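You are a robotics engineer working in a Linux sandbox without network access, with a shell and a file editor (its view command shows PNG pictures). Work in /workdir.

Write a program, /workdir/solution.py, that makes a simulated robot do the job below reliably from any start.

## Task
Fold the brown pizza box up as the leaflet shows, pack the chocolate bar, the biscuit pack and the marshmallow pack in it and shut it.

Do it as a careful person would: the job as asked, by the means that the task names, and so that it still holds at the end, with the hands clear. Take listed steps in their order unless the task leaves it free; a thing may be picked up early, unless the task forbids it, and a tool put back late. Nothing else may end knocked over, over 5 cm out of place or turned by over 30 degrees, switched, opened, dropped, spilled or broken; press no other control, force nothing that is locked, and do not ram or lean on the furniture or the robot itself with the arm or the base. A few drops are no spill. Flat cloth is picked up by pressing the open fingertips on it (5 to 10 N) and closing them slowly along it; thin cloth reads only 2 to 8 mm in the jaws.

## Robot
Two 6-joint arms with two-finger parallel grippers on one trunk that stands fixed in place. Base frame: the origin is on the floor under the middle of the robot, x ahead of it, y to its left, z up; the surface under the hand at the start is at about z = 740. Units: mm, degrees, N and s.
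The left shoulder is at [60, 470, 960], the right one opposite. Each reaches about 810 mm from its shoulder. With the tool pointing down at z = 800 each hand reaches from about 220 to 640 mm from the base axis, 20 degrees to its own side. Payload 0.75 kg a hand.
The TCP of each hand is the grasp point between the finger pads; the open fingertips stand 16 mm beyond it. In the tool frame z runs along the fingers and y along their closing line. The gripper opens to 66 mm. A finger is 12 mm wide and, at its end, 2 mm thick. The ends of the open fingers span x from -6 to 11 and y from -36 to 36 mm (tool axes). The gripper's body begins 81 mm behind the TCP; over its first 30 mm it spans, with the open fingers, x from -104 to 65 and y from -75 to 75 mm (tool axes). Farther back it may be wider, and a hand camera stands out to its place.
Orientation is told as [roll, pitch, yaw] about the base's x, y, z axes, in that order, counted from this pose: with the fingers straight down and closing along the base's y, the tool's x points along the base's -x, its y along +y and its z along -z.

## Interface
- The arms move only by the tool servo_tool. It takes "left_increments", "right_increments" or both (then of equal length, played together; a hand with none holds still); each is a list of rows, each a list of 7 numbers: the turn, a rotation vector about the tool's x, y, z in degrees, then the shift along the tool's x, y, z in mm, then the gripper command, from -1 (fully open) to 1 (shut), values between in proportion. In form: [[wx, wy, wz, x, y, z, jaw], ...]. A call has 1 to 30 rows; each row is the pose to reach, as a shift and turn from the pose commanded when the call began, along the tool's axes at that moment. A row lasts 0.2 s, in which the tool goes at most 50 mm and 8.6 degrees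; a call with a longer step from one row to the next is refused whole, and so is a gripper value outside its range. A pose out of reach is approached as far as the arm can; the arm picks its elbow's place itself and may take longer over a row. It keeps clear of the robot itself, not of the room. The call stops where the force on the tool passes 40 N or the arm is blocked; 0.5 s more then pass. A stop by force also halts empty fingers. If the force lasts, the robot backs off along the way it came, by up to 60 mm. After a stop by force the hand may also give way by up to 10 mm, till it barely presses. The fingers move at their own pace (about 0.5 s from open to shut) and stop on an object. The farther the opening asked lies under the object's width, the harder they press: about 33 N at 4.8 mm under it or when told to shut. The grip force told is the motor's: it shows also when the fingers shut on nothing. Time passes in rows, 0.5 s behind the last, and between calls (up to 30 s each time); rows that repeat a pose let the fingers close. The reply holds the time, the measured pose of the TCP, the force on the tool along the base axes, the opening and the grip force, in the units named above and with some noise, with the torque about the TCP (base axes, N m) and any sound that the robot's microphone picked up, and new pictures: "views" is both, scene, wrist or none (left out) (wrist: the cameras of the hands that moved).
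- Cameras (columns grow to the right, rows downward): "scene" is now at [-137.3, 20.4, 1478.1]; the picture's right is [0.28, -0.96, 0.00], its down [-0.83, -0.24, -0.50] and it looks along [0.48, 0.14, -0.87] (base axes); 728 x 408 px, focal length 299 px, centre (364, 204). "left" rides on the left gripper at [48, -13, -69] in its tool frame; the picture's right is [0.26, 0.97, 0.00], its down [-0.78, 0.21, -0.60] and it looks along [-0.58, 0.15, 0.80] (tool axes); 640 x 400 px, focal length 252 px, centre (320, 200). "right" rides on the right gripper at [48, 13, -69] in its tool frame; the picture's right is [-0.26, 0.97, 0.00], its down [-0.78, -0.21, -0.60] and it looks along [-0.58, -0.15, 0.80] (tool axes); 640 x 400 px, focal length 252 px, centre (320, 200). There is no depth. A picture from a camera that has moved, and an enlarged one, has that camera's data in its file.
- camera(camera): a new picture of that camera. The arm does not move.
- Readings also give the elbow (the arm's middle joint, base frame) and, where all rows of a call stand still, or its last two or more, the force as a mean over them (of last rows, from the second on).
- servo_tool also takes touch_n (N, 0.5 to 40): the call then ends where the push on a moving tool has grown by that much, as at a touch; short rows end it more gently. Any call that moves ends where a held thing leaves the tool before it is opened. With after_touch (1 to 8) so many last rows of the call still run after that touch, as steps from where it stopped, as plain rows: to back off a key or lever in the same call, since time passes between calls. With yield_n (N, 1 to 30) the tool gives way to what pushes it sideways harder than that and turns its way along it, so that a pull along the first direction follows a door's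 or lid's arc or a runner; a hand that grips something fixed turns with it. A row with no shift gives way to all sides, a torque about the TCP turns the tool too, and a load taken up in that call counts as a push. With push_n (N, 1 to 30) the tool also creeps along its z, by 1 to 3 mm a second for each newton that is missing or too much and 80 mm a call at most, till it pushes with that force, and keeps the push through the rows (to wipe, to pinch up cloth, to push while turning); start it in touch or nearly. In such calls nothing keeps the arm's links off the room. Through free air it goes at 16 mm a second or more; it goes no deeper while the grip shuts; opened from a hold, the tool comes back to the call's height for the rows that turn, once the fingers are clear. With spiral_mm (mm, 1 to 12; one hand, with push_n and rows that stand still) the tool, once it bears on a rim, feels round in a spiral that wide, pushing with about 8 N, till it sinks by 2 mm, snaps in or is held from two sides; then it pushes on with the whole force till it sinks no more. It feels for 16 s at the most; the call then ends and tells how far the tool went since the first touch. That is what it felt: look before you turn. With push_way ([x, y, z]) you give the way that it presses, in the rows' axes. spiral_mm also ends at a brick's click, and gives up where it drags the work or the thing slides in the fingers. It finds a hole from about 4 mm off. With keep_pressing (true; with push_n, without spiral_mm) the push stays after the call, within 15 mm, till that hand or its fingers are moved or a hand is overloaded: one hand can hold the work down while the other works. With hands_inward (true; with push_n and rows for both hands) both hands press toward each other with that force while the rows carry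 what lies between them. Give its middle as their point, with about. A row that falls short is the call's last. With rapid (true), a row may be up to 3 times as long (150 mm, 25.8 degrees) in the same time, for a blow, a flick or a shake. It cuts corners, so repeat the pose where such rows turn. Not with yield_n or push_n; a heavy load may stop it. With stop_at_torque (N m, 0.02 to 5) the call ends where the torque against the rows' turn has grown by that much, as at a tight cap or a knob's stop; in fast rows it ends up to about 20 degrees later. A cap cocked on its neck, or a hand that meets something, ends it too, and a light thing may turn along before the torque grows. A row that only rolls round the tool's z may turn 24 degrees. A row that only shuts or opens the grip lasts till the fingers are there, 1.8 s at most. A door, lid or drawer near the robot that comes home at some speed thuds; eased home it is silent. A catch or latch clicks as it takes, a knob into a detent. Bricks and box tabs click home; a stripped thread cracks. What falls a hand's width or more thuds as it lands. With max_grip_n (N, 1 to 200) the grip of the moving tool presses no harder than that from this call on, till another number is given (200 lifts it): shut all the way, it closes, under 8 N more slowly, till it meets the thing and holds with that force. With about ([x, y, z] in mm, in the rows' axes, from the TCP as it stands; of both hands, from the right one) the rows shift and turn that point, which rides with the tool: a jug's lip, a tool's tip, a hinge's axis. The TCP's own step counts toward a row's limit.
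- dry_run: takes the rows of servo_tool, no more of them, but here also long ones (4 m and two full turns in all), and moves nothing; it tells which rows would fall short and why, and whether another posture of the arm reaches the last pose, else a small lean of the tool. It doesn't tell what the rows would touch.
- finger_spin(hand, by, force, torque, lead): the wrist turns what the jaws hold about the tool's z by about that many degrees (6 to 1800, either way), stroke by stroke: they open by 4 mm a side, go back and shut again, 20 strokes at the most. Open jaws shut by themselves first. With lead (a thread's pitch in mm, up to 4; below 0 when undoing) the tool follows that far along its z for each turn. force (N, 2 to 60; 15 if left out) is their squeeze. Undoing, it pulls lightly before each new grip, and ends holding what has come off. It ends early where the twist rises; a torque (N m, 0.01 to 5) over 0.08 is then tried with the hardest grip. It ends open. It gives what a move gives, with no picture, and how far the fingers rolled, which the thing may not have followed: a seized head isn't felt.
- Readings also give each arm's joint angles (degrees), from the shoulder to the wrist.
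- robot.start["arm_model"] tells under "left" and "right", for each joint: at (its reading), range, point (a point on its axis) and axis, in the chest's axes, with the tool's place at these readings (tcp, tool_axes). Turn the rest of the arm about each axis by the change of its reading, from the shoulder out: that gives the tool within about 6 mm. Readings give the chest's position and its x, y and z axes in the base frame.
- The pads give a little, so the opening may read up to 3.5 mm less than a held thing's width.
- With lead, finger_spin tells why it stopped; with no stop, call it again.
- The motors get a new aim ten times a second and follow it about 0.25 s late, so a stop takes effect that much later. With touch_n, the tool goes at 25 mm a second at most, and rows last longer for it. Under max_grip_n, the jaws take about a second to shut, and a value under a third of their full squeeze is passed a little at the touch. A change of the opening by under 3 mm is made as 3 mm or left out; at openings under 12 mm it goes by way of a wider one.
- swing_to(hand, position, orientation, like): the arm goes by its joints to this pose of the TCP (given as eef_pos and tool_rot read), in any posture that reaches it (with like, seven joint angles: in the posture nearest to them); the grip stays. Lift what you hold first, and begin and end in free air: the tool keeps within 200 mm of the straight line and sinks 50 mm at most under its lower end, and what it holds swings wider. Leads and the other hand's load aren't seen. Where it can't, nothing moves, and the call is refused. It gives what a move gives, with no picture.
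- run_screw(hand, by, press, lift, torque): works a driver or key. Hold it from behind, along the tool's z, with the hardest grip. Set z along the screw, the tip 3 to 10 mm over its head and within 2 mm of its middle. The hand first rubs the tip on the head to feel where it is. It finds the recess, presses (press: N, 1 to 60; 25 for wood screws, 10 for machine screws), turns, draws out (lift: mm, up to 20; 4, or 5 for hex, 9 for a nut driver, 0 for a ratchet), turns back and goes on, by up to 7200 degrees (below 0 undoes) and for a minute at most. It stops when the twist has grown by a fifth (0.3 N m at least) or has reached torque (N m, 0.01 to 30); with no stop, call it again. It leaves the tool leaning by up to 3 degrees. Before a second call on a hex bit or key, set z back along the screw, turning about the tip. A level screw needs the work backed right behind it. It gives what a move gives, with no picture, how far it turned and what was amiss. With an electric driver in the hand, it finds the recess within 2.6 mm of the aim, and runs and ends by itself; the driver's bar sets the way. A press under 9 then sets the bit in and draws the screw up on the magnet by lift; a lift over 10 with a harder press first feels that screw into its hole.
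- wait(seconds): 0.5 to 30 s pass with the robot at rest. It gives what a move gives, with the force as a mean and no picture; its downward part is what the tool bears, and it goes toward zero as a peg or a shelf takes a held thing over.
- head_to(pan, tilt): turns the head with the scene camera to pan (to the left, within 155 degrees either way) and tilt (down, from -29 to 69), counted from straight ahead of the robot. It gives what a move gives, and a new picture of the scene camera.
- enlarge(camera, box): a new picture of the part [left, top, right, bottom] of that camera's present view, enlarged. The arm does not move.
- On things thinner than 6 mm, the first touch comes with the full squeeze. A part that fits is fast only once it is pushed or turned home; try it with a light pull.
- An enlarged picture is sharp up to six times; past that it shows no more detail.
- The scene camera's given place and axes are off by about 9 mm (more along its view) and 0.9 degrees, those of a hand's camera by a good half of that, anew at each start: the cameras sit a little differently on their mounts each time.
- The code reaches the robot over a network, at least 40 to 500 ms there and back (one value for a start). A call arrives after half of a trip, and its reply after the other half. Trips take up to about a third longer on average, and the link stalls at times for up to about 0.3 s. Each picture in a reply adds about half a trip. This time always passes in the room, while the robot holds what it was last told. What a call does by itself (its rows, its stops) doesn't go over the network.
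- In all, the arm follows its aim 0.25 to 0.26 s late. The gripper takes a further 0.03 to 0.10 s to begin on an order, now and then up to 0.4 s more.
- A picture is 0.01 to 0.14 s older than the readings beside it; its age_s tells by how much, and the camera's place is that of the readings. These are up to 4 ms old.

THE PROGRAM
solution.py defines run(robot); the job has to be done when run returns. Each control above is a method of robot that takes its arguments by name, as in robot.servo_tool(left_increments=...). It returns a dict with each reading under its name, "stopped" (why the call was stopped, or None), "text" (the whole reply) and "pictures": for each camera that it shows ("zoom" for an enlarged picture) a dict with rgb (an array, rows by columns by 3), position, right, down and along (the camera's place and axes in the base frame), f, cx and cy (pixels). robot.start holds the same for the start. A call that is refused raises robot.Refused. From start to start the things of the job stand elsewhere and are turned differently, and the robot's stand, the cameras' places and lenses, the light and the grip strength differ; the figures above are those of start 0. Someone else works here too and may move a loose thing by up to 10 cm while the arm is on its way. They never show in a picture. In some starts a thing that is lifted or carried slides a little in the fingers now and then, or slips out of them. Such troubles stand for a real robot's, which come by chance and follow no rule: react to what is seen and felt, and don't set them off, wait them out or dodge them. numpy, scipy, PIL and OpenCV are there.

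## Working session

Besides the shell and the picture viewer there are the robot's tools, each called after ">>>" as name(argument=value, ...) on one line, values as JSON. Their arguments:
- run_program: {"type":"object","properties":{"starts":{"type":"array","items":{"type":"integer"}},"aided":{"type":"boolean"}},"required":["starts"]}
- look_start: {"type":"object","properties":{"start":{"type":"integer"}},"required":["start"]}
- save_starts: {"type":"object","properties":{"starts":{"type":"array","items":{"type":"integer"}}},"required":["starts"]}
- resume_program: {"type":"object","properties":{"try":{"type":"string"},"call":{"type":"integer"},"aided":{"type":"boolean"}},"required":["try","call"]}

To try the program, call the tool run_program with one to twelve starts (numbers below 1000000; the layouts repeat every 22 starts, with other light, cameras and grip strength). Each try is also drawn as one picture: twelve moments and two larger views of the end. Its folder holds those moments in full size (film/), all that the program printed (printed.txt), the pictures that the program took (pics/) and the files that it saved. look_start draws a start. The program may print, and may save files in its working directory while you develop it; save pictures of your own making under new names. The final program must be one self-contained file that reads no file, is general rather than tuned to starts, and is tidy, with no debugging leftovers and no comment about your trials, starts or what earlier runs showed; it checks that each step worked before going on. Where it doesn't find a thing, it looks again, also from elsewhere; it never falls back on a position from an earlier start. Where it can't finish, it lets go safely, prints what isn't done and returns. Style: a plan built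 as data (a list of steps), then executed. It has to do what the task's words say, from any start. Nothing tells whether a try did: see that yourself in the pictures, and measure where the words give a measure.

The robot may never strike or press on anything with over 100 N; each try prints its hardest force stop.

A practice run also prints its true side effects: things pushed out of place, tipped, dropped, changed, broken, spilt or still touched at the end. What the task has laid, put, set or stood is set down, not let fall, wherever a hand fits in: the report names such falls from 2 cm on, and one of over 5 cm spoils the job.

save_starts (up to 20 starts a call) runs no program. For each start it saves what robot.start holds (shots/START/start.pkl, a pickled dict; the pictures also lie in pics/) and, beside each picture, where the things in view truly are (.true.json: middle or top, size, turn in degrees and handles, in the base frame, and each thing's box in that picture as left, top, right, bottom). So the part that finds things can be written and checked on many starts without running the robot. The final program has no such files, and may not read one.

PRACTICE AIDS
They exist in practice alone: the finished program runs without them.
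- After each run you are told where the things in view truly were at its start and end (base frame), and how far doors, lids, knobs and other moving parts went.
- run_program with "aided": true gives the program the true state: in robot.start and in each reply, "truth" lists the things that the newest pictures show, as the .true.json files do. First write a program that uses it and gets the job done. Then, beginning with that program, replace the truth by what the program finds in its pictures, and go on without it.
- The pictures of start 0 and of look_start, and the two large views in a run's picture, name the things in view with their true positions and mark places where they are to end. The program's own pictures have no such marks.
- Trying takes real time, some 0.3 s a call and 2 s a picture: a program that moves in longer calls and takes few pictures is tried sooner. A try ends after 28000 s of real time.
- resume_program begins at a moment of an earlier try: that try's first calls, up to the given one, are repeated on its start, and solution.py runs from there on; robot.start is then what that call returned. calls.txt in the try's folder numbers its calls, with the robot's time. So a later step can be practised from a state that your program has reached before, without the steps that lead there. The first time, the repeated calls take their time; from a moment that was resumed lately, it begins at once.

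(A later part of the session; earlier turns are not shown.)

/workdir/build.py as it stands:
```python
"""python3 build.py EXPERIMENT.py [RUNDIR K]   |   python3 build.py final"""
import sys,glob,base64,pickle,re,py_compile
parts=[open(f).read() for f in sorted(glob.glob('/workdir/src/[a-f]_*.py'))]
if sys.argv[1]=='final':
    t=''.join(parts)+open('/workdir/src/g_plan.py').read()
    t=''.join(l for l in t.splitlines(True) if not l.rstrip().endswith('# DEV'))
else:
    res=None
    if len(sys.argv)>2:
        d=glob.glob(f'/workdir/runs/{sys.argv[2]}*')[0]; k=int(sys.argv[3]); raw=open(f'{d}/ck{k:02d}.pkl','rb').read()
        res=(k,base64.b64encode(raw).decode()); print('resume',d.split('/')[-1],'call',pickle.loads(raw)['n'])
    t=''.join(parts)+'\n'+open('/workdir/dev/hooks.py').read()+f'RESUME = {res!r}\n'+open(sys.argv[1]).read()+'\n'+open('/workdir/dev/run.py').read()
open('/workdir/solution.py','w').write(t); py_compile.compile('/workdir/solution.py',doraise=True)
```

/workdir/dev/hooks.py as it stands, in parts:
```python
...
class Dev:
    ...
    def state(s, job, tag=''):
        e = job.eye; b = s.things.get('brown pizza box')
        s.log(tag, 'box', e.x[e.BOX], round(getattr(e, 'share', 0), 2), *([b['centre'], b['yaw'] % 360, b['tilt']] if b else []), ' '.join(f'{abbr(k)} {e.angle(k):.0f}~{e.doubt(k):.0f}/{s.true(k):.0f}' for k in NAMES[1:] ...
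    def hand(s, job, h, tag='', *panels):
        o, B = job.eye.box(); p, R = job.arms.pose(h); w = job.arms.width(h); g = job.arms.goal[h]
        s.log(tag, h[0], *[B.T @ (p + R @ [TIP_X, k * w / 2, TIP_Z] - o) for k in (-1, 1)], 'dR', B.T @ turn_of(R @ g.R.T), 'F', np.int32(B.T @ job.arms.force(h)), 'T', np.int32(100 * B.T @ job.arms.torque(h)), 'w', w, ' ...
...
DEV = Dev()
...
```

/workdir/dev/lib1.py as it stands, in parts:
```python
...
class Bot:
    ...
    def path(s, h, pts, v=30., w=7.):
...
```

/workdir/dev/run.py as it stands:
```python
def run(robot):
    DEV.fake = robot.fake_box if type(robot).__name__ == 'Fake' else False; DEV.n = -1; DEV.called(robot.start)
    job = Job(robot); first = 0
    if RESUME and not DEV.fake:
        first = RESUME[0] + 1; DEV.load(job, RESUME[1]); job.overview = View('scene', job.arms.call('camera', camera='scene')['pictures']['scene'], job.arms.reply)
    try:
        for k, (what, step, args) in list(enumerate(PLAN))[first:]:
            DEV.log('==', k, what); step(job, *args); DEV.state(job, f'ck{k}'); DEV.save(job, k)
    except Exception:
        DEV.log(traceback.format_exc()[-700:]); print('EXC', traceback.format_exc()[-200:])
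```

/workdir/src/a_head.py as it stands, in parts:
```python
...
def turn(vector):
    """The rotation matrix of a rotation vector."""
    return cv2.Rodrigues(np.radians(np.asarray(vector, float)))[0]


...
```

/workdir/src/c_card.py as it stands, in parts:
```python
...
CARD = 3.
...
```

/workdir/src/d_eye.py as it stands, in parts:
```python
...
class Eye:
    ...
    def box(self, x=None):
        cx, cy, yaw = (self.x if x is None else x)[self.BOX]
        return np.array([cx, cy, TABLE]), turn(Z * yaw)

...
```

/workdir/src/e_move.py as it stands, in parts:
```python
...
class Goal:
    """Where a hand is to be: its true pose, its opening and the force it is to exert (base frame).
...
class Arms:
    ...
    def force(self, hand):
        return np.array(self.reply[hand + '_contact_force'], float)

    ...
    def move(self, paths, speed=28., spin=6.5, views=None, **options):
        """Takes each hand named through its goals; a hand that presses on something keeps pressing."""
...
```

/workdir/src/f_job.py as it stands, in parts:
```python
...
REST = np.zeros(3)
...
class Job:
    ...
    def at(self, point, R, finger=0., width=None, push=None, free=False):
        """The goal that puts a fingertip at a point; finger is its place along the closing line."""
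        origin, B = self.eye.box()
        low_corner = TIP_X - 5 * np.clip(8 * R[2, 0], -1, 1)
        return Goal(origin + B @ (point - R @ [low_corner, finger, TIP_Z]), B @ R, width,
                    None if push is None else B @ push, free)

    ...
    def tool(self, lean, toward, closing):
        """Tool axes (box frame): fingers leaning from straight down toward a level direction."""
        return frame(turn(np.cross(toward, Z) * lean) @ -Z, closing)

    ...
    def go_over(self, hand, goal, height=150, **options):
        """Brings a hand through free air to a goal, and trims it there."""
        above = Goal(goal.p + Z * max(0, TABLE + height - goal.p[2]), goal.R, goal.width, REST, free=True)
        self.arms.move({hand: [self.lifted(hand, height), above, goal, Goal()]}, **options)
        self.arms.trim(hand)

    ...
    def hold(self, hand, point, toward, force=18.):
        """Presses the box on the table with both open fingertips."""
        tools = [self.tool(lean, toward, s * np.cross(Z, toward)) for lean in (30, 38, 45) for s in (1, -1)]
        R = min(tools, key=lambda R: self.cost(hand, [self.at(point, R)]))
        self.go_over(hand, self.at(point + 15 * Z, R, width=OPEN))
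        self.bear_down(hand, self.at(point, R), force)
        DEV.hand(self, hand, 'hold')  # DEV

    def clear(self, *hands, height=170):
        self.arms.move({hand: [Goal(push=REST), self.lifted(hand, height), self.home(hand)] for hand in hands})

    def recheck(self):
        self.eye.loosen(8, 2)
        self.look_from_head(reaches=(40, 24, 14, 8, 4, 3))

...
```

View /workdir/start0/pics/000_scene.png

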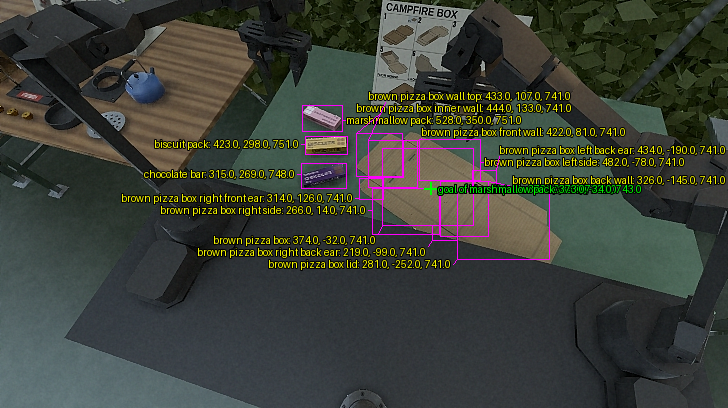

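```bash
cd /workdir && cat > dev/x5.py <<'E'
def over(self):
    arms = self.arms; name = 'right side'
    self.clear('right'); self.recheck(); DEV.state(self)
    self.hold('left', np.array([30., -45, CARD]), -Y, 28)
    R = turn(Y * 12) @ self.tool(20, Y, X)
    def goal(a, r=40., push=None):
        d = np.array([np.cos(np.radians(a)), 0, np.sin(np.radians(a))]); n = np.array([d[2], 0, -d[0]])
        return self.at(np.array([91.5, 30, 1.5]) + r * d + 3 * n, R, 0, 0, push)
    self.go_over('right', goal(45, 50))
    for a in (70, 85, 100, 115, 130, 145, 160, 175):
        d = np.array([np.cos(np.radians(a)), 0, np.sin(np.radians(a))]); n = np.array([d[2], 0, -d[0]])
        F = max(4, min(25, abs(arms.force('right') @ self.eye.box()[1] @ n))) if a > 70 else 3
        try: arms.move({'right': [goal(a - 7, push=-F * n), goal(a), Goal(), Goal(), Goal()]}, speed=4, views='wrist')
        except Failed: break
        DEV.hand(self, 'right', a, name); DEV.hand(self, 'left')
    arms.move({'right': [goal(b, push=REST) for b in range(a - 10, 50, -10)] + [Goal()]}, speed=6, views='wrist')
    DEV.hand(self, 'right', 'rest', name)
    self.clear('right', 'left'); self.recheck()
PLAN = [('survey', Job.survey, ()), ('calibrate', Job.calibrate, ()), ('near', lambda s: 0, ()), ('over', over, ())]
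E
python3 build.py dev/x5.py 031 2 && python3 dev/fake2.py 14; grep -n "def tool" -A4 src/f_job.py
```

```text
resume 031_start14 call 48
start 14 calls 27 pics 17 s 61 11l:far655,sh 12l:far655,sh 13l:far655,sh 14l:far655,sh 15l:far655,sh 15r:hands11,plate 16l:far655,sh,hands2 16r:hands1 17l:far655,sh,hands1 17r:hands2 18l:far655,sh,hands2 18r:hands2 19l:far655,sh,hands2 19r:hands1 26
90:    def tool(self, lean, toward, closing):
91-        """Tool axes (box frame): fingers leaning from straight down toward a level direction."""
92-        return frame(turn(np.cross(toward, Z) * lean) @ -Z, closing)
93-
94-    def cost(self, hand, goals):
```

```bash
cd /workdir && sed -i 's/-45, CARD\]), -Y, 28/-45, CARD]), Y, 28/; s/self.tool(20, Y, X)/self.tool(25, -Y, X)/' dev/x5.py && python3 build.py dev/x5.py 031 2 && python3 dev/fake2.py 14
```

```text
resume 031_start14 call 48
start 14 calls 26 pics 17 s 59 15r:plate 16r:plate 21r:hands13 21l:hands13 22l:hands10 22r:hands9 23l:hands8 23r:hands7 24l:hands9 24r:hands11 25r:plate 11
```

```bash
cd /workdir && sed -i 's/turn(Y \* 12) @ self.tool(25, -Y, X)/turn(Y * 4) @ self.tool(30, -Y, X)/; s/\[30., -45, CARD\]/[30., -52, CARD]/; s/goal(45, 50)/goal(52, 52)/' dev/x5.py && python3 build.py dev/x5.py 031 2 && python3 dev/fake2.py 14
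```

```text
resume 031_start14 call 48
start 14 calls 26 pics 17 s 59 20r:hands12 20l:hands12 21l:hands10 21r:hands9 22l:hands7 22r:hands4 23l:hands4 23r:hands6 24l:hands8 24r:hands9 10
```

```bash
cd /workdir && sed -i 's/\[30., -52, CARD\]/[30., -62, CARD]/; s/91.5, 30, 1.5/91.5, 36, 1.5/' dev/x5.py && python3 build.py dev/x5.py 031 2 && python3 dev/fake2.py 14
```

```text
resume 031_start14 call 48
start 14 calls 26 pics 17 s 59 23r:hands12 23l:hands12 24l:hands14 24r:hands14 4
```

>>> resume_program(try="031_start14", call=48, aided=true)

```text
start 14: the program ran to its end; ended at 189 s after 19 calls; force stops 0; side effects: none; picture: runs/032_start14/film.png
truly, at the start (base frame, mm): brown pizza box middle [388.0, -53.0, 741.0], turned -176.0 degrees; chocolate bar middle [351.0, 333.0, 748.0], turned -100.0 degrees; brown pizza box inside top [388.0, -54.0, 743.0], turned -176.0 degrees; biscuit pack middle [461.0, 275.0, 751.0], turned -115.0 degrees; marshmallow pack middle [577.0, 292.0, 751.0], turned 71.0 degrees; brown pizza box right side middle [271.0, -61.0, 741.0], turned to 0.0 degrees (shut 90.0, open 0.0); brown pizza box right back ear middle [280.0, -183.0, 741.0], turned to 0.0 degrees (shut 90.0, open 0.0); brown pizza box right front ear middle [262.0, 61.0, 741.0], turned to -0.0 degrees (shut 90.0, open 0.0); brown pizza box front wall middle [379.0, 69.0, 741.0], turned to -0.0 degrees (shut 90.0, open 0.0); brown pizza box back wall middle [397.0, -174.0, 741.0], turned to -0.0 degrees (shut 90.0, open 0.0); brown pizza box wall top middle [376.0, 98.0, 741.0], turned to -0.0 degrees (shut 90.0, open 0.0); brown pizza box inner wall middle [374.0, 127.0, 741.0], turned to 0.0 degrees (shut 90.0, open 0.0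); brown pizza box left side middle [505.0, -44.0, 741.0], turned to 0.0 degrees (shut 90.0, open 0.0); brown pizza box right lid wing middle [299.0, -303.0, 741.0], turned to 0.0 degrees (shut 90.0, open 0.0); brown pizza box left back ear middle [514.0, -165.0, 741.0], turned to 0.0 degrees (shut 90.0, open 0.0); brown pizza box left front ear middle [495.0, 78.0, 741.0], turned to -0.0 degrees (shut 90.0, open 0.0)
truly, at the end (base frame, mm): brown pizza box middle [401.0, -48.0, 742.0], turned -178.0 degrees; chocolate bar middle [351.0, 333.0, 748.0], turned -100.0 degrees; brown pizza box inside top [401.0, -50.0, 743.0], turned -178.0 degrees; biscuit pack middle [461.0, 275.0, 751.0], turned -115.0 degrees; marshmallow pack middle [577.0, 292.0, 751.0], turned 71.0 degrees; brown pizza box right lid wing middle [304.0, -295.0, 742.0], turned to 0.0 degrees (shut 90.0, open 0.0); brown pizza box lid flap middle [416.0, -399.0, 742.0], turned to 0.0 degrees (shut 90.0, open 0.0); brown pizza box lid middle [411.0, -287.0, 741.0], turned to 0.0 degrees (shut 90.0, open 0.0); brown pizza box right back ear middle [298.0, -174.0, 761.0], turned to 0.0 degrees (shut 90.0, open 0.0); brown pizza box inner wall middle [394.0, 132.0, 742.0], turned to -0.0 degrees (shut 90.0, open 0.0); brown pizza box left lid wing middle [518.0, -286.0, 742.0], turned to 0.0 degrees (shut 90.0, open 0.0); brown pizza box wall top middle [395.0, 103.0, 742.0], turned to -0.0 degrees (shut 90.0, open 0.0); brown pizza box right front ear middle [288.0, 70.0, 761.0], turned to -0.0 degrees (shut 90.0, open 0.0); brown pizza box back wall middle [406.0, -170.0, 741.0], turned to -0.0 degrees (shut 90.0, open 0.0); brown pizza box front wall middle [396.0, 74.0, 742.0], turned to 0.0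 degrees (shut 90.0, open 0.0); brown pizza box left back ear middle [523.0, -165.0, 742.0], turned to 0.0 degrees (shut 90.0, open 0.0)
truly, parts that move: brown pizza box right side turns from 90 (shut) to 0 (open) degrees: 0 at the start, 0 to 89.5 on the way, 49.7 at the end; brown pizza box right back ear turns from 90 (shut) to 0 (open) degrees: 0 at the start, 0 to 0 on the way, 0 at the end; brown pizza box right front ear turns from 90 (shut) to 0 (open) degrees: -0 at the start, -0 to -0 on the way, -0 at the end; brown pizza box front wall turns from 90 (shut) to 0 (open) degrees: -0 at the start, -0 to -0 on the way, 0 at the end; brown pizza box back wall turns from 90 (shut) to 0 (open) degrees: -0 at the start, -0 to -0 on the way, -0 at the end; brown pizza box wall top turns from 90 (shut) to 0 (open) degrees: -0 at the start, -0 to -0 on the way, -0 at the end; brown pizza box inner wall turns from 90 (shut) to 0 (open) degrees: 0 at the start, 0 to 0 on the way, -0 at the end; brown pizza box left side turns from 90 (shut) to 0 (open) degrees: 0 at the start, 0 to 0 on the way, 0 at the end
```

```bash
cd /workdir && cat runs/032*/log.txt | cut -c1-200; cat runs/032*/calls.txt | cut -c1-160 | head -30
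```

```text
49 == 3 over
51  box [403.7 -51.8 182.1] 0.95 [401.0, -48.0, 741.0] 182.0 0 rs 50~0/50
55 hold l [ 61.8 -59.2   5.4] [ -4.2 -58.7   5.9] dR [-0.   0.4 -0.4] F [-3  7 24] T [  3   0 -12] w 66.0 g 0.2
57 70 r [100.   31.2  40.1] [100.   31.2  40.1] dR [-0.3  0.1 -0.7] F [-1 -1 -1] T [ 2 -5 11] w 0.0 g 25.2 rs 49.7
57  l [ 61.9 -59.3   5.4] [ -4.1 -58.8   5.8] dR [-0.   0.4 -0.4] F [-4  6 24] T [ 7 -5 -9] w 66.0 g 0.0
58 85 r [88.7 32.4 44.9] [88.7 32.4 44.9] dR [-0.3  0.4 -1. ] F [ 0  1 -1] T [-4  6 -8] w 0.0 g 25.2 rs 49.7
58  l [ 61.9 -59.4   5.4] [ -4.1 -58.9   5.8] dR [-0.   0.4 -0.4] F [-4  5 24] T [  7  -6 -13] w 66.0 g 0.1
59 100 r [77.1 32.5 46. ] [77.1 32.5 46. ] dR [-0.1  0.4 -0.8] F [0 0 0] T [ -1 -12   8] w 0.0 g 24.8 rs 49.7
59  l [ 61.9 -59.4   5.4] [ -4.1 -58.9   5.8] dR [-0.   0.4 -0.4] F [-4  6 24] T [  7  -3 -11] w 66.0 g 0.0
60 115 r [67.5 32.2 43.4] [67.5 32.2 43.4] dR [-0.5  0.4 -0.9] F [0 0 0] T [ -2 -12   9] w 0.0 g 25.2 rs 49.7
60  l [ 62.  -59.4   5.4] [ -4.  -58.9   5.8] dR [-0.   0.4 -0.4] F [-4  5 24] T [ 4 -7 -8] w 66.0 g 0.1
61 130 r [60.9 32.7 37.5] [60.9 32.7 37.5] dR [-0.   0.2 -0.6] F [0 0 0] T [ 2 -4  6] w 0.0 g 24.8 rs 49.7
61  l [ 62.  -59.5   5.4] [ -4.  -59.    5.8] dR [-0.   0.4 -0.4] F [-3  6 24] T [  9  -3 -10] w 66.0 g 0.1
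62 145 r [54.5 33.  28.9] [54.5 33.  28.9] dR [ 0.1  0.1 -0.6] F [0 0 0] T [2 5 4] w 0.0 g 25.1 rs 49.7
62  l [ 62.  -59.5   5.4] [ -4.  -59.    5.8] dR [-0.   0.4 -0.4] F [-3  6 23] T [  9  -4 -10] w 66.0 g 0.0
63 160 r [50.1 32.9 18.9] [50.1 32.9 18.9] dR [ 0.3 -0.  -0.4] F [1 0 1] T [3 1 0] w 0.0 g 24.8 rs 49.7
63  l [ 62.  -59.5   5.4] [ -4.  -59.    5.8] dR [-0.   0.4 -0.4] F [-3  5 24] T [ 6 -3 -6] w 66.0 g 0.1
64 175 r [49.7 31.6  9.2] [49.7 31.6  9.2] dR [ 0.2 -0.2 -0.1] F [1 1 1] T [ 0  6 -4] w 0.0 g 25.2 rs 49.7
64  l [ 62.1 -59.6   5.4] [ -3.9 -59.1   5.8] dR [-0.   0.4 -0.4] F [-3  5 24] T [ 5 -1 -2] w 66.0 g 0.0
65 rest r [111.4  31.2  35.7] [111.4  31.2  35.7] dR [ 0.  -0.1 -0.4] F [0 0 0] T [-2 -8  4] w 0.0 g 24.7 rs 49.7
67 ck3 box [403.7 -51.5 182.1] 0.95 [401.0, -48.0, 742.0] 182.0 0 rs 50~0/50
1 4.4 s servo_tool
2 5.6 s head_to
3 6.4 s enlarge
4 9.6 s servo_tool
5 13.7 s servo_tool
6 20.1 s servo_tool
7 22.5 s servo_tool
8 28.1 s servo_tool
9 32.7 s servo_tool
10 32.9 s camera
11 38.1 s servo_tool
12 40.8 s servo_tool
13 42.2 s servo_tool
14 43.7 s servo_tool
15 45.2 s servo_tool
16 48.1 s servo_tool
17 50.0 s servo_tool
18 52.6 s servo_tool
19 54.2 s servo_tool
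20 56.1 s servo_tool
21 63.0 s servo_tool
22 69.6 s servo_tool
23 73.3 s servo_tool
24 75.1 s servo_tool
25 77.1 s servo_tool
26 78.7 s servo_tool
27 82.7 s servo_tool
28 84.7 s servo_tool
29 87.9 s servo_tool
30 89.5 s servo_tool
```

```bash
cd /workdir && tail -3 runs/031*/calls.txt; python3 - <<'E'
import sys; sys.path.insert(0,'dev'); from sub import *
sub('/workdir/build.py',"res=(k,base64.b64encode(raw).decode()); print('resume',d.split('/')[-1],'call',pickle.loads(raw)['n'])",
"D=pickle.loads(raw); D['n']=int(sys.argv[4]) if len(sys.argv)>4 else D['n']; res=(k,base64.b64encode(pickle.dumps(D)).decode()); print('resume',d.split('/')[-1],'call',D['n'])")
E
```

```text
80 242.0 s servo_tool
81 248.7 s servo_tool
82 251.3 s servo_tool
```

```bash
cd /workdir && python3 build.py dev/x5.py 031 2 82
```

```text
resume 031_start14 call 82
```

>>> resume_program(try="031_start14", call=82, aided=true)

```text
start 14: the program ran to its end; ended at 299 s after 17 calls; force stops 1, the hardest at 42 N; side effects: none; picture: runs/033_start14/film.png
truly, at the start (base frame, mm): brown pizza box middle [388.0, -53.0, 741.0], turned -176.0 degrees; chocolate bar middle [351.0, 333.0, 748.0], turned -100.0 degrees; brown pizza box inside top [388.0, -54.0, 743.0], turned -176.0 degrees; biscuit pack middle [461.0, 275.0, 751.0], turned -115.0 degrees; marshmallow pack middle [577.0, 292.0, 751.0], turned 71.0 degrees; brown pizza box right side middle [271.0, -61.0, 741.0], turned to 0.0 degrees (shut 90.0, open 0.0); brown pizza box right back ear middle [280.0, -183.0, 741.0], turned to 0.0 degrees (shut 90.0, open 0.0); brown pizza box right front ear middle [262.0, 61.0, 741.0], turned to -0.0 degrees (shut 90.0, open 0.0); brown pizza box front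 wall middle [379.0, 69.0, 741.0], turned to -0.0 degrees (shut 90.0, open 0.0); brown pizza box back wall middle [397.0, -174.0, 741.0], turned to -0.0 degrees (shut 90.0, open 0.0); brown pizza box wall top middle [376.0, 98.0, 741.0], turned to -0.0 degrees (shut 90.0, open 0.0); brown pizza box inner wall middle [374.0, 127.0, 741.0], turned to 0.0 degrees (shut 90.0, open 0.0); brown pizza box left side middle [505.0, -44.0, 741.0], turned to 0.0 degrees (shut 90.0, open 0.0); brown pizza box right lid wing middle [299.0, -303.0, 741.0], turned to 0.0 degrees (shut 90.0, open 0.0); brown pizza box left back ear middle [514.0, -165.0, 741.0], turned to 0.0 degrees (shut 90.0, open 0.0); brown pizza box left front ear middle [495.0, 78.0, 741.0], turned to -0.0 degrees (shut 90.0, open 0.0)
truly, at the end (base frame, mm): brown pizza box middle [413.0, -24.0, 742.0], turned -168.0 degrees; chocolate bar middle [351.0, 333.0, 748.0], turned -100.0 degrees; brown pizza box inside top [414.0, -26.0, 743.0], turned -168.0 degrees; biscuit pack middle [461.0, 275.0, 751.0], turned -115.0 degrees; marshmallow pack middle [577.0, 292.0, 751.0], turned 71.0 degrees; brown pizza box right lid wing middle [361.0, -284.0, 742.0], turned to 0.0 degrees (shut 90.0, open 0.0); brown pizza box inner wall middle [375.0, 151.0, 742.0], turned to -0.0 degrees (shut 90.0, open 0.0); brown pizza box lid flap middle [489.0, -368.0, 742.0], turned to 0.0 degrees (shut 90.0, open 0.0); brown pizza box right back ear middle [341.0, -165.0, 765.0], turned to -0.4 degrees (shut 90.0, open 0.0); brown pizza box wall top middle [381.0, 123.0, 742.0], turned to -0.0 degrees (shut 90.0, open 0.0); brown pizza box lid middle [465.0, -258.0, 741.0], turned to 0.0 degrees (shut 90.0, open 0.0); brown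 pizza box right front ear middle [288.0, 74.0, 765.0], turned to -1.4 degrees (shut 90.0, open 0.0); brown pizza box front wall middle [387.0, 95.0, 742.0], turned to 0.0 degrees (shut 90.0, open 0.0); brown pizza box left front ear middle [502.0, 120.0, 742.0], turned to 0.6 degrees (shut 90.0, open 0.0); brown pizza box back wall middle [440.0, -144.0, 741.0], turned to -0.0 degrees (shut 90.0, open 0.0); brown pizza box left lid wing middle [570.0, -239.0, 742.0], turned to 0.1 degrees (shut 90.0, open 0.0)
truly, parts that move: brown pizza box right side turns from 90 (shut) to 0 (open) degrees: 0 at the start, 0 to 119.6 on the way, 69.3 at the end; brown pizza box right back ear turns from 90 (shut) to 0 (open) degrees: 0 at the start, -0.4 to 0 on the way, -0.4 at the end; brown pizza box right front ear turns from 90 (shut) to 0 (open) degrees: -0 at the start, -7 to -0 on the way, -1.4 at the end; brown pizza box front wall turns from 90 (shut) to 0 (open) degrees: -0 at the start, -0 to 0.3 on the way, 0 at the end; brown pizza box back wall turns from 90 (shut) to 0 (open) degrees: -0 at the start, -0 to 0.1 on the way, -0 at the end; brown pizza box wall top turns from 90 (shut) to 0 (open) degrees: -0 at the start, -0 to -0 on the way, -0 at the end; brown pizza box inner wall turns from 90 (shut) to 0 (open) degrees: 0 at the start, 0 to 0 on the way, -0 at the end; brown pizza box left side turns from 90 (shut) to 0 (open) degrees: 0 at the start, 0 to 0.7 on the way, 0.7 at the end
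```

```bash
cd /workdir && cat runs/033*/log.txt | cut -c1-200
```

```text
83 == 3 over
85  box [389.  -41.2 183.9] 0.99 [386.0, -38.0, 742.0] 184.0 0 rs 69~0/69
89 hold l [ -4.3 -58.9   7.8] [ 61.6 -58.8   7.2] dR [-0.1  0.6  0.1] F [-2  6 23] T [ 26  -6 -15] w 66.0 g 0.1
91 70 r [106.2  30.5  45.1] [106.2  30.5  45.1] dR [-0.6  0.4 -0.5] F [0 0 0] T [ 5 -5  5] w 0.0 g 22.3 rs 80.3
91  l [ -4.3 -59.1   7.9] [ 61.7 -59.    7.3] dR [-0.1  0.6  0.1] F [-4  6 24] T [ 30  -4 -14] w 66.0 g 0.0
92 85 r [95.6 30.7 47. ] [95.6 30.7 47. ] dR [-0.4  0.5 -0.2] F [1 0 0] T [ 0 -8  5] w 0.0 g 22.3 rs 91.6
92  l [ -4.2 -59.1   7.9] [ 61.8 -59.    7.3] dR [-0.1  0.6  0.1] F [-3  7 24] T [35 -2 -7] w 66.0 g 0.1
93 100 r [91.4 30.2 47.2] [91.4 30.2 47.2] dR [-0.2 -0.2 -0.2] F [7 6 4] T [  4 -22   0] w 0.0 g 22.3 rs 96.2
93  l [ -4.4 -59.4   7.8] [ 61.6 -59.1   7.3] dR [-0.1  0.4  0.2] F [-2  6 26] T [34 -6 -8] w 66.0 g 0.2
94 115 r [83.3 29.2 46.4] [83.3 29.2 46.4] dR [-0.2 -0.3  0.3] F [12 11 11] T [ 25 -25   1] w 0.0 g 22.4 rs 101.0
94  l [ -6.1 -62.2   7.3] [ 56.6 -61.2   7.3] dR [-0.1  0.1  0.9] F [-1  0 30] T [ 6 14 22] w 62.7 g 0.0
95 130 r [72.3 27.3 44.8] [72.3 27.3 44.8] dR [-0.8  0.2  0.2] F [16 11 19] T [ 17 -23  -4] w 0.0 g 22.5 rs 107.4
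95  l [ -9.9 -65.6   7.3] [ 50.2 -63.7   7.3] dR [-0.1 -0.1  1.8] F [-3  2 27] T [ -3 -11  10] w 60.1 g 0.0
96    STOP stopped in row 3 (right hand): the force on the tool passed its limit at 42 N (the readings are from after the stop); th
97 rest r [115.9  33.4  39.3] [115.9  33.4  39.3] dR [-0.2  0.9 -0.3] F [0 0 2] T [ 0 -5  6] w 0.0 g 22.5 rs 69.3
99 ck3 box [391.5 -35.  183.7] 0.05 [413.0, -24.0, 742.0] 192.0 0 rs 69~0/69 rfe -1~0/-1
```

```bash
cd /workdir && sed -i 's/\[30., -62, CARD\]/[-25., -55, CARD]/; s/F = max(4, min/F = max(2, min/' dev/x5.py && python3 build.py dev/x5.py 031 2 82 && python3 dev/fake2.py 14
```

```text
resume 031_start14 call 82
start 14 calls 26 pics 17 s 59  
```

>>> resume_program(try="031_start14", call=82, aided=true)

```text
start 14: the program ran to its end; ended at 304 s after 19 calls; force stops 0; side effects: none; picture: runs/034_start14/film.png
truly, at the start (base frame, mm): brown pizza box middle [388.0, -53.0, 741.0], turned -176.0 degrees; chocolate bar middle [351.0, 333.0, 748.0], turned -100.0 degrees; brown pizza box inside top [388.0, -54.0, 743.0], turned -176.0 degrees; biscuit pack middle [461.0, 275.0, 751.0], turned -115.0 degrees; marshmallow pack middle [577.0, 292.0, 751.0], turned 71.0 degrees; brown pizza box right side middle [271.0, -61.0, 741.0], turned to 0.0 degrees (shut 90.0, open 0.0); brown pizza box right back ear middle [280.0, -183.0, 741.0], turned to 0.0 degrees (shut 90.0, open 0.0); brown pizza box right front ear middle [262.0, 61.0, 741.0], turned to -0.0 degrees (shut 90.0, open 0.0); brown pizza box front wall middle [379.0, 69.0, 741.0], turned to -0.0 degrees (shut 90.0, open 0.0); brown pizza box back wall middle [397.0, -174.0, 741.0], turned to -0.0 degrees (shut 90.0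, open 0.0); brown pizza box wall top middle [376.0, 98.0, 741.0], turned to -0.0 degrees (shut 90.0, open 0.0); brown pizza box inner wall middle [374.0, 127.0, 741.0], turned to 0.0 degrees (shut 90.0, open 0.0); brown pizza box left side middle [505.0, -44.0, 741.0], turned to 0.0 degrees (shut 90.0, open 0.0); brown pizza box right lid wing middle [299.0, -303.0, 741.0], turned to 0.0 degrees (shut 90.0, open 0.0); brown pizza box left back ear middle [514.0, -165.0, 741.0], turned to 0.0 degrees (shut 90.0, open 0.0); brown pizza box left front ear middle [495.0, 78.0, 741.0], turned to -0.0 degrees (shut 90.0, open 0.0)
truly, at the end (base frame, mm): brown pizza box middle [385.0, -36.0, 742.0], turned -175.0 degrees; chocolate bar middle [351.0, 333.0, 748.0], turned -100.0 degrees; brown pizza box inside top [386.0, -37.0, 743.0], turned -175.0 degrees; biscuit pack middle [461.0, 275.0, 751.0], turned -115.0 degrees; marshmallow pack middle [577.0, 292.0, 751.0], turned 71.0 degrees; brown pizza box right lid wing middle [298.0, -286.0, 742.0], turned to 0.0 degrees (shut 90.0, open 0.0); brown pizza box lid flap middle [413.0, -386.0, 742.0], turned to 0.0 degrees (shut 90.0, open 0.0); brown pizza box lid middle [404.0, -274.0, 741.0], turned to 0.0 degrees (shut 90.0, open 0.0); brown pizza box inner wall middle [371.0, 143.0, 742.0], turned to -0.0 degrees (shut 90.0, open 0.0); brown pizza box right back ear middle [287.0, -161.0, 767.0], turned to -34.2 degrees (shut 90.0, open 0.0); brown pizza box wall top middle [373.0, 115.0, 742.0], turned to -0.0 degrees (shut 90.0, open 0.0); brown pizza box right front ear middle [268.0, 73.0, 767.0], turned to -34.2 degrees (shut 90.0, open 0.0); brown pizza box left lid wing middle [511.0, -269.0, 742.0], turned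 to 0.1 degrees (shut 90.0, open 0.0); brown pizza box front wall middle [376.0, 86.0, 742.0], turned to 0.1 degrees (shut 90.0, open 0.0); brown pizza box back wall middle [395.0, -158.0, 741.0], turned to -0.0 degrees (shut 90.0, open 0.0); brown pizza box left front ear middle [492.0, 96.0, 742.0], turned to 0.6 degrees (shut 90.0, open 0.0)
truly, parts that move: brown pizza box right side turns from 90 (shut) to 0 (open) degrees: 0 at the start, 0 to 158.7 on the way, 88.7 at the end; brown pizza box right back ear turns from 90 (shut) to 0 (open) degrees: 0 at the start, -70.5 to 0 on the way, -34.2 at the end; brown pizza box right front ear turns from 90 (shut) to 0 (open) degrees: -0 at the start, -70.6 to -0 on the way, -34.2 at the end; brown pizza box front wall turns from 90 (shut) to 0 (open) degrees: -0 at the start, -0 to 0.2 on the way, 0.1 at the end; brown pizza box back wall turns from 90 (shut) to 0 (open) degrees: -0 at the start, -0 to -0 on the way, -0 at the end; brown pizza box wall top turns from 90 (shut) to 0 (open) degrees: -0 at the start, -0 to -0 on the way, -0 at the end; brown pizza box inner wall turns from 90 (shut) to 0 (open) degrees: 0 at the start, 0 to 0 on the way, -0 at the end; brown pizza box left side turns from 90 (shut) to 0 (open) degrees: 0 at the start, 0 to 0.7 on the way, 0.7 at the end
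```

```bash
cd /workdir && cat runs/034*/log.txt | cut -c1-200
```

```text
83 == 3 over
85  box [388.9 -41.2 183.9] 0.99 [386.0, -38.0, 742.0] 184.0 0 rs 69~0/69
89 hold l [  7.  -51.4   5.5] [-59. -51.   6.] dR [ 0.3  0.5 -0.4] F [-7  9 22] T [ 7 -9 -7] w 66.0 g 0.0
91 70 r [105.5  30.9  45. ] [105.5  30.9  45. ] dR [-0.4  0.4 -0.5] F [1 0 1] T [ 2 -9  9] w 0.0 g 22.8 rs 81.1
91  l [  7.1 -51.6   5.5] [-58.9 -51.3   6. ] dR [ 0.3  0.5 -0.3] F [-7  9 24] T [11 -6 -5] w 66.0 g 0.1
92 85 r [97.7 31.1 46.2] [97.7 31.1 46.2] dR [ 0.3  0.1 -0.4] F [3 0 0] T [ -4   7 -10] w 0.0 g 22.4 rs 90.1
92  l [  7.2 -51.6   5.5] [-58.8 -51.3   6. ] dR [ 0.3  0.5 -0.3] F [-7  9 23] T [14 -5 -5] w 66.0 g 0.0
93 100 r [86.6 30.8 45.3] [86.6 30.8 45.3] dR [ 0.2  0.1 -0.5] F [3 1 0] T [ -1   4 -10] w 0.0 g 22.3 rs 102.7
93  l [  7.2 -51.7   5.5] [-58.8 -51.4   6. ] dR [ 0.3  0.5 -0.3] F [-6 11 22] T [10 -6 -8] w 66.0 g 0.0
94 115 r [79.3 30.6 42.5] [79.3 30.6 42.5] dR [ 0.3 -0.1  0.1] F [2 0 0] T [ 0 -6  3] w 0.0 g 22.5 rs 111.7
94  l [  7.2 -51.8   5.5] [-58.8 -51.5   6. ] dR [ 0.3  0.5 -0.3] F [-7  9 23] T [12 -5 -4] w 66.0 g 0.1
95 130 r [70.9 29.6 37.2] [70.9 29.6 37.2] dR [-0.2 -0.5  0.2] F [ 1 -1  1] T [  2 -18  12] w 0.0 g 22.1 rs 125.3
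95  l [  7.3 -51.9   5.5] [-58.7 -51.6   6. ] dR [ 0.3  0.5 -0.3] F [-6  8 23] T [13  0 -4] w 66.0 g 0.0
96 145 r [67.2 28.5 31.4] [67.2 28.5 31.4] dR [ 0.2 -0.5  0.6] F [6 2 3] T [-7  0 -6] w 0.0 g 22.4 rs 135.0
96  l [  7.3 -51.9   5.5] [-58.7 -51.6   6. ] dR [ 0.3  0.5 -0.3] F [-6  9 22] T [10 -1  1] w 66.0 g 0.1
97 160 r [64.2 26.1 26. ] [64.2 26.1 26. ] dR [-0.4 -0.4  0.5] F [7 2 9] T [  1 -17   0] w 0.0 g 22.4 rs 143.7
97  l [  7.2 -52.    5.4] [-58.8 -51.8   5.9] dR [ 0.3  0.5 -0.2] F [-7  9 23] T [14 -5 -1] w 66.0 g 0.0
98 175 r [59.  26.4 17.3] [59.  26.4 17.3] dR [-0.6  0.1  0.7] F [ 4  1 14] T [-3 -7  9] w 0.0 g 22.4 rs 158.7
98  l [  7.1 -52.2   5.5] [-58.9 -52.    6. ] dR [ 0.3  0.4 -0.1] F [-5  8 24] T [8 0 0] w 66.0 g 0.0
99 rest r [116.9  32.1  34.4] [116.9  32.1  34.4] dR [ 0.  -0.1 -0.4] F [ 0 -1  1] T [-1 -6 10] w 0.0 g 22.7 rs 88.7
101 ck3 box [388.3 -39.3 184.2] 0.98 [385.0, -36.0, 742.0] 185.0 0 rs 89~0/89 rfe -34~0/-34 rbe -34~0/-34
```

```bash
cd /workdir
cat > dev/x6.py <<'E'
def back(self):
    arms = self.arms; name = 'right side'
    self.hold('left', np.array([-25., -55, CARD]), Y, 22)
    R = self.tool(25, -Y, X)
    def goal(a, r=38., push=None, s=-1):
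        d = np.array([np.cos(np.radians(a)), 0, np.sin(np.radians(a))]); n = np.array([d[2], 0, -d[0]])
        return self.at(np.array([91.5, 30, 1.5]) + r * d + 3 * s * n, R, 0, 0, push)
    self.go_over('right', goal(130, 45))
    for low in (65, 45, 25, 3):
        arms.move({'right': [goal(a) for a in range(100, low, -10)] + [goal(low), Goal(), Goal(), Goal()]}, speed=6, views='wrist')
        DEV.hand(self, 'right', low, name, 'right front ear')
        arms.move({'right': [goal(a) for a in range(low, 125, 10)] + [Goal()]}, speed=8, views='wrist')
        DEV.hand(self, 'right', 'rest', name, 'right front ear')
    self.clear('right', 'left'); self.recheck()
PLAN = [('survey', Job.survey, ()), ('calibrate', Job.calibrate, ()), ('near', lambda s: 0, ()), ('over', lambda s: 0, ()), ('back', back, ())]
E
python3 build.py dev/x6.py 034 3 && python3 dev/fake2.py 14; tail -1 runs/034*/calls.txt
```

```text
resume 034_start14 call 101
start 14 calls 23 pics 15 s 64  
101 303.9 s enlarge
```

>>> resume_program(try="034_start14", call=101, aided=true)

```text
start 14: the program ran to its end; ended at 356 s after 16 calls; force stops 0; side effects: none; picture: runs/035_start14/film.png
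truly, at the start (base frame, mm): brown pizza box middle [388.0, -53.0, 741.0], turned -176.0 degrees; chocolate bar middle [351.0, 333.0, 748.0], turned -100.0 degrees; brown pizza box inside top [388.0, -54.0, 743.0], turned -176.0 degrees; biscuit pack middle [461.0, 275.0, 751.0], turned -115.0 degrees; marshmallow pack middle [577.0, 292.0, 751.0], turned 71.0 degrees; brown pizza box right side middle [271.0, -61.0, 741.0], turned to 0.0 degrees (shut 90.0, open 0.0); brown pizza box right back ear middle [280.0, -183.0, 741.0], turned to 0.0 degrees (shut 90.0, open 0.0); brown pizza box right front ear middle [262.0, 61.0, 741.0], turned to -0.0 degrees (shut 90.0, open 0.0); brown pizza box front wall middle [379.0, 69.0, 741.0], turned to -0.0 degrees (shut 90.0, open 0.0); brown pizza box back wall middle [397.0, -174.0, 741.0], turned to -0.0 degrees (shut 90.0, open 0.0); brown pizza box wall top middle [376.0, 98.0, 741.0], turned to -0.0 degrees (shut 90.0, open 0.0); brown pizza box inner wall middle [374.0, 127.0, 741.0], turned to 0.0 degrees (shut 90.0, open 0.0); brown pizza box left side middle [505.0, -44.0, 741.0], turned to 0.0 degrees (shut 90.0, open 0.0); brown pizza box right lid wing middle [299.0, -303.0, 741.0], turned to 0.0 degrees (shut 90.0, open 0.0); brown pizza box left back ear middle [514.0, -165.0, 741.0], turned to 0.0 degrees (shut 90.0, open 0.0); brown pizza box left front ear middle [495.0, 78.0, 741.0], turned to -0.0 degrees (shut 90.0, open 0.0)
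truly, at the end (base frame, mm): brown pizza box middle [379.0, -39.0, 742.0], turned -176.0 degrees; chocolate bar middle [351.0, 333.0, 748.0], turned -100.0 degrees; brown pizza box inside top [379.0, -40.0, 743.0], turned -176.0 degrees; biscuit pack middle [461.0, 275.0, 751.0], turned -115.0 degrees; marshmallow pack middle [577.0, 292.0, 751.0], turned 71.0 degrees; brown pizza box lid flap middle [403.0, -389.0, 742.0], turned to 0.0 degrees (shut 90.0, open 0.0); brown pizza box right lid wing middle [289.0, -288.0, 742.0], turned to 0.0 degrees (shut 90.0, open 0.0); brown pizza box lid middle [395.0, -277.0, 742.0], turned to 0.0 degrees (shut 90.0, open 0.0); brown pizza box inner wall middle [366.0, 141.0, 742.0], turned to -0.0 degrees (shut 90.0, open 0.0); brown pizza box right back ear middle [279.0, -165.0, 764.0], turned to -25.9 degrees (shut 90.0, open 0.0); brown pizza box wall top middle [368.0, 112.0, 742.0], turned to -0.0 degrees (shut 90.0, open 0.0); brown pizza box left lid wing middle [502.0, -273.0, 742.0], turned to 0.2 degrees (shut 90.0, open 0.0); brown pizza box right front ear middle [261.0, 73.0, 764.0], turned to -28.7 degrees (shut 90.0, open 0.0); brown pizza box back wall middle [387.0, -161.0, 742.0], turned to -0.0 degrees (shut 90.0, open 0.0); brown pizza box front wall middle [370.0, 83.0, 742.0], turned to 0.1 degrees (shut 90.0, open 0.0); brown pizza box left front ear middle [487.0, 92.0, 742.0], turned to 0.6 degrees (shut 90.0, open 0.0)
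truly, parts that move: brown pizza box right side turns from 90 (shut) to 0 (open) degrees: 0 at the start, 0 to 158.7 on the way, 79.2 at the end; brown pizza box right back ear turns from 90 (shut) to 0 (open) degrees: 0 at the start, -70.5 to 0 on the way, -25.9 at the end; brown pizza box right front ear turns from 90 (shut) to 0 (open) degrees: -0 at the start, -70.6 to -0 on the way, -28.7 at the end; brown pizza box front wall turns from 90 (shut) to 0 (open) degrees: -0 at the start, -0 to 0.2 on the way, 0.1 at the end; brown pizza box back wall turns from 90 (shut) to 0 (open) degrees: -0 at the start, -0 to -0 on the way, -0 at the end; brown pizza box wall top turns from 90 (shut) to 0 (open) degrees: -0 at the start, -0 to -0 on the way, -0 at the end; brown pizza box inner wall turns from 90 (shut) to 0 (open) degrees: 0 at the start, 0 to 0 on the way, -0 at the end; brown pizza box left side turns from 90 (shut) to 0 (open) degrees: 0 at the start, 0 to 0.7 on the way, 0.7 at the end
```

```bash
cd /workdir && cat runs/035*/log.txt | cut -c1-200
```

```text
102 == 4 back
106 hold l [  8.7 -52.6   5.3] [-56.7 -51.8   5.7] dR [-0.   0.3 -0.7] F [-4  5 19] T [  2   5 -11] w 65.5 g 0.1
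108 65 r [92.7 28.  42.7] [92.7 28.  42.7] dR [-0.8  0.7 -1. ] F [-8 -7 -1] T [ 0  0 10] w 0.0 g 22.6 rs 81.2 rfe -34.2
109 rest r [72.  26.9 35.8] [72.  26.9 35.8] dR [-0.1 -0.5  0.2] F [4 2 1] T [ -3  11 -10] w 0.0 g 22.8 rs 81.4 rfe -34.2
110 45 r [93.5 28.  42.2] [93.5 28.  42.2] dR [-1.6  1.7 -2.1] F [-10  -3   7] T [  8 -10   7] w 0.0 g 22.1 rs 81.0 rfe -33.6
111 rest r [72.3 26.6 34.4] [72.3 26.6 34.4] dR [-0.1 -0.3 -0. ] F [3 2 1] T [-2 12 -9] w 0.0 g 22.6 rs 80.9 rfe -33.0
112 25 r [93.1 27.5 40.6] [93.1 27.5 40.6] dR [-2.6  2.2 -2.8] F [-7  4 23] T [ 29 -22  18] w 0.0 g 22.5 rs 80.8 rfe -33.0
113 rest r [73.  25.4 34.7] [73.  25.4 34.7] dR [-0.1 -0.1  0.3] F [3 3 1] T [ 0 10 -6] w 0.0 g 22.1 rs 80.6 rfe -31.9
114 3 r [90.3 25.5 34. ] [90.3 25.5 34. ] dR [-3.3  3.3 -3.6] F [-9  3 25] T [ 36 -34  23] w 0.0 g 22.6 rs 80.3 rfe -31.7
115 rest r [68.1 26.3 33.4] [68.1 26.3 33.4] dR [-0.  -0.   0.3] F [2 2 2] T [1 9 0] w 0.0 g 21.9 rs 79.2 rfe -27.6
117 ck4 box [381.5 -42.  183.6] 0.98 [379.0, -39.0, 742.0] 184.0 0 rs 79~0/79 rfe -29~0/-29 rbe -26~0/-26
```

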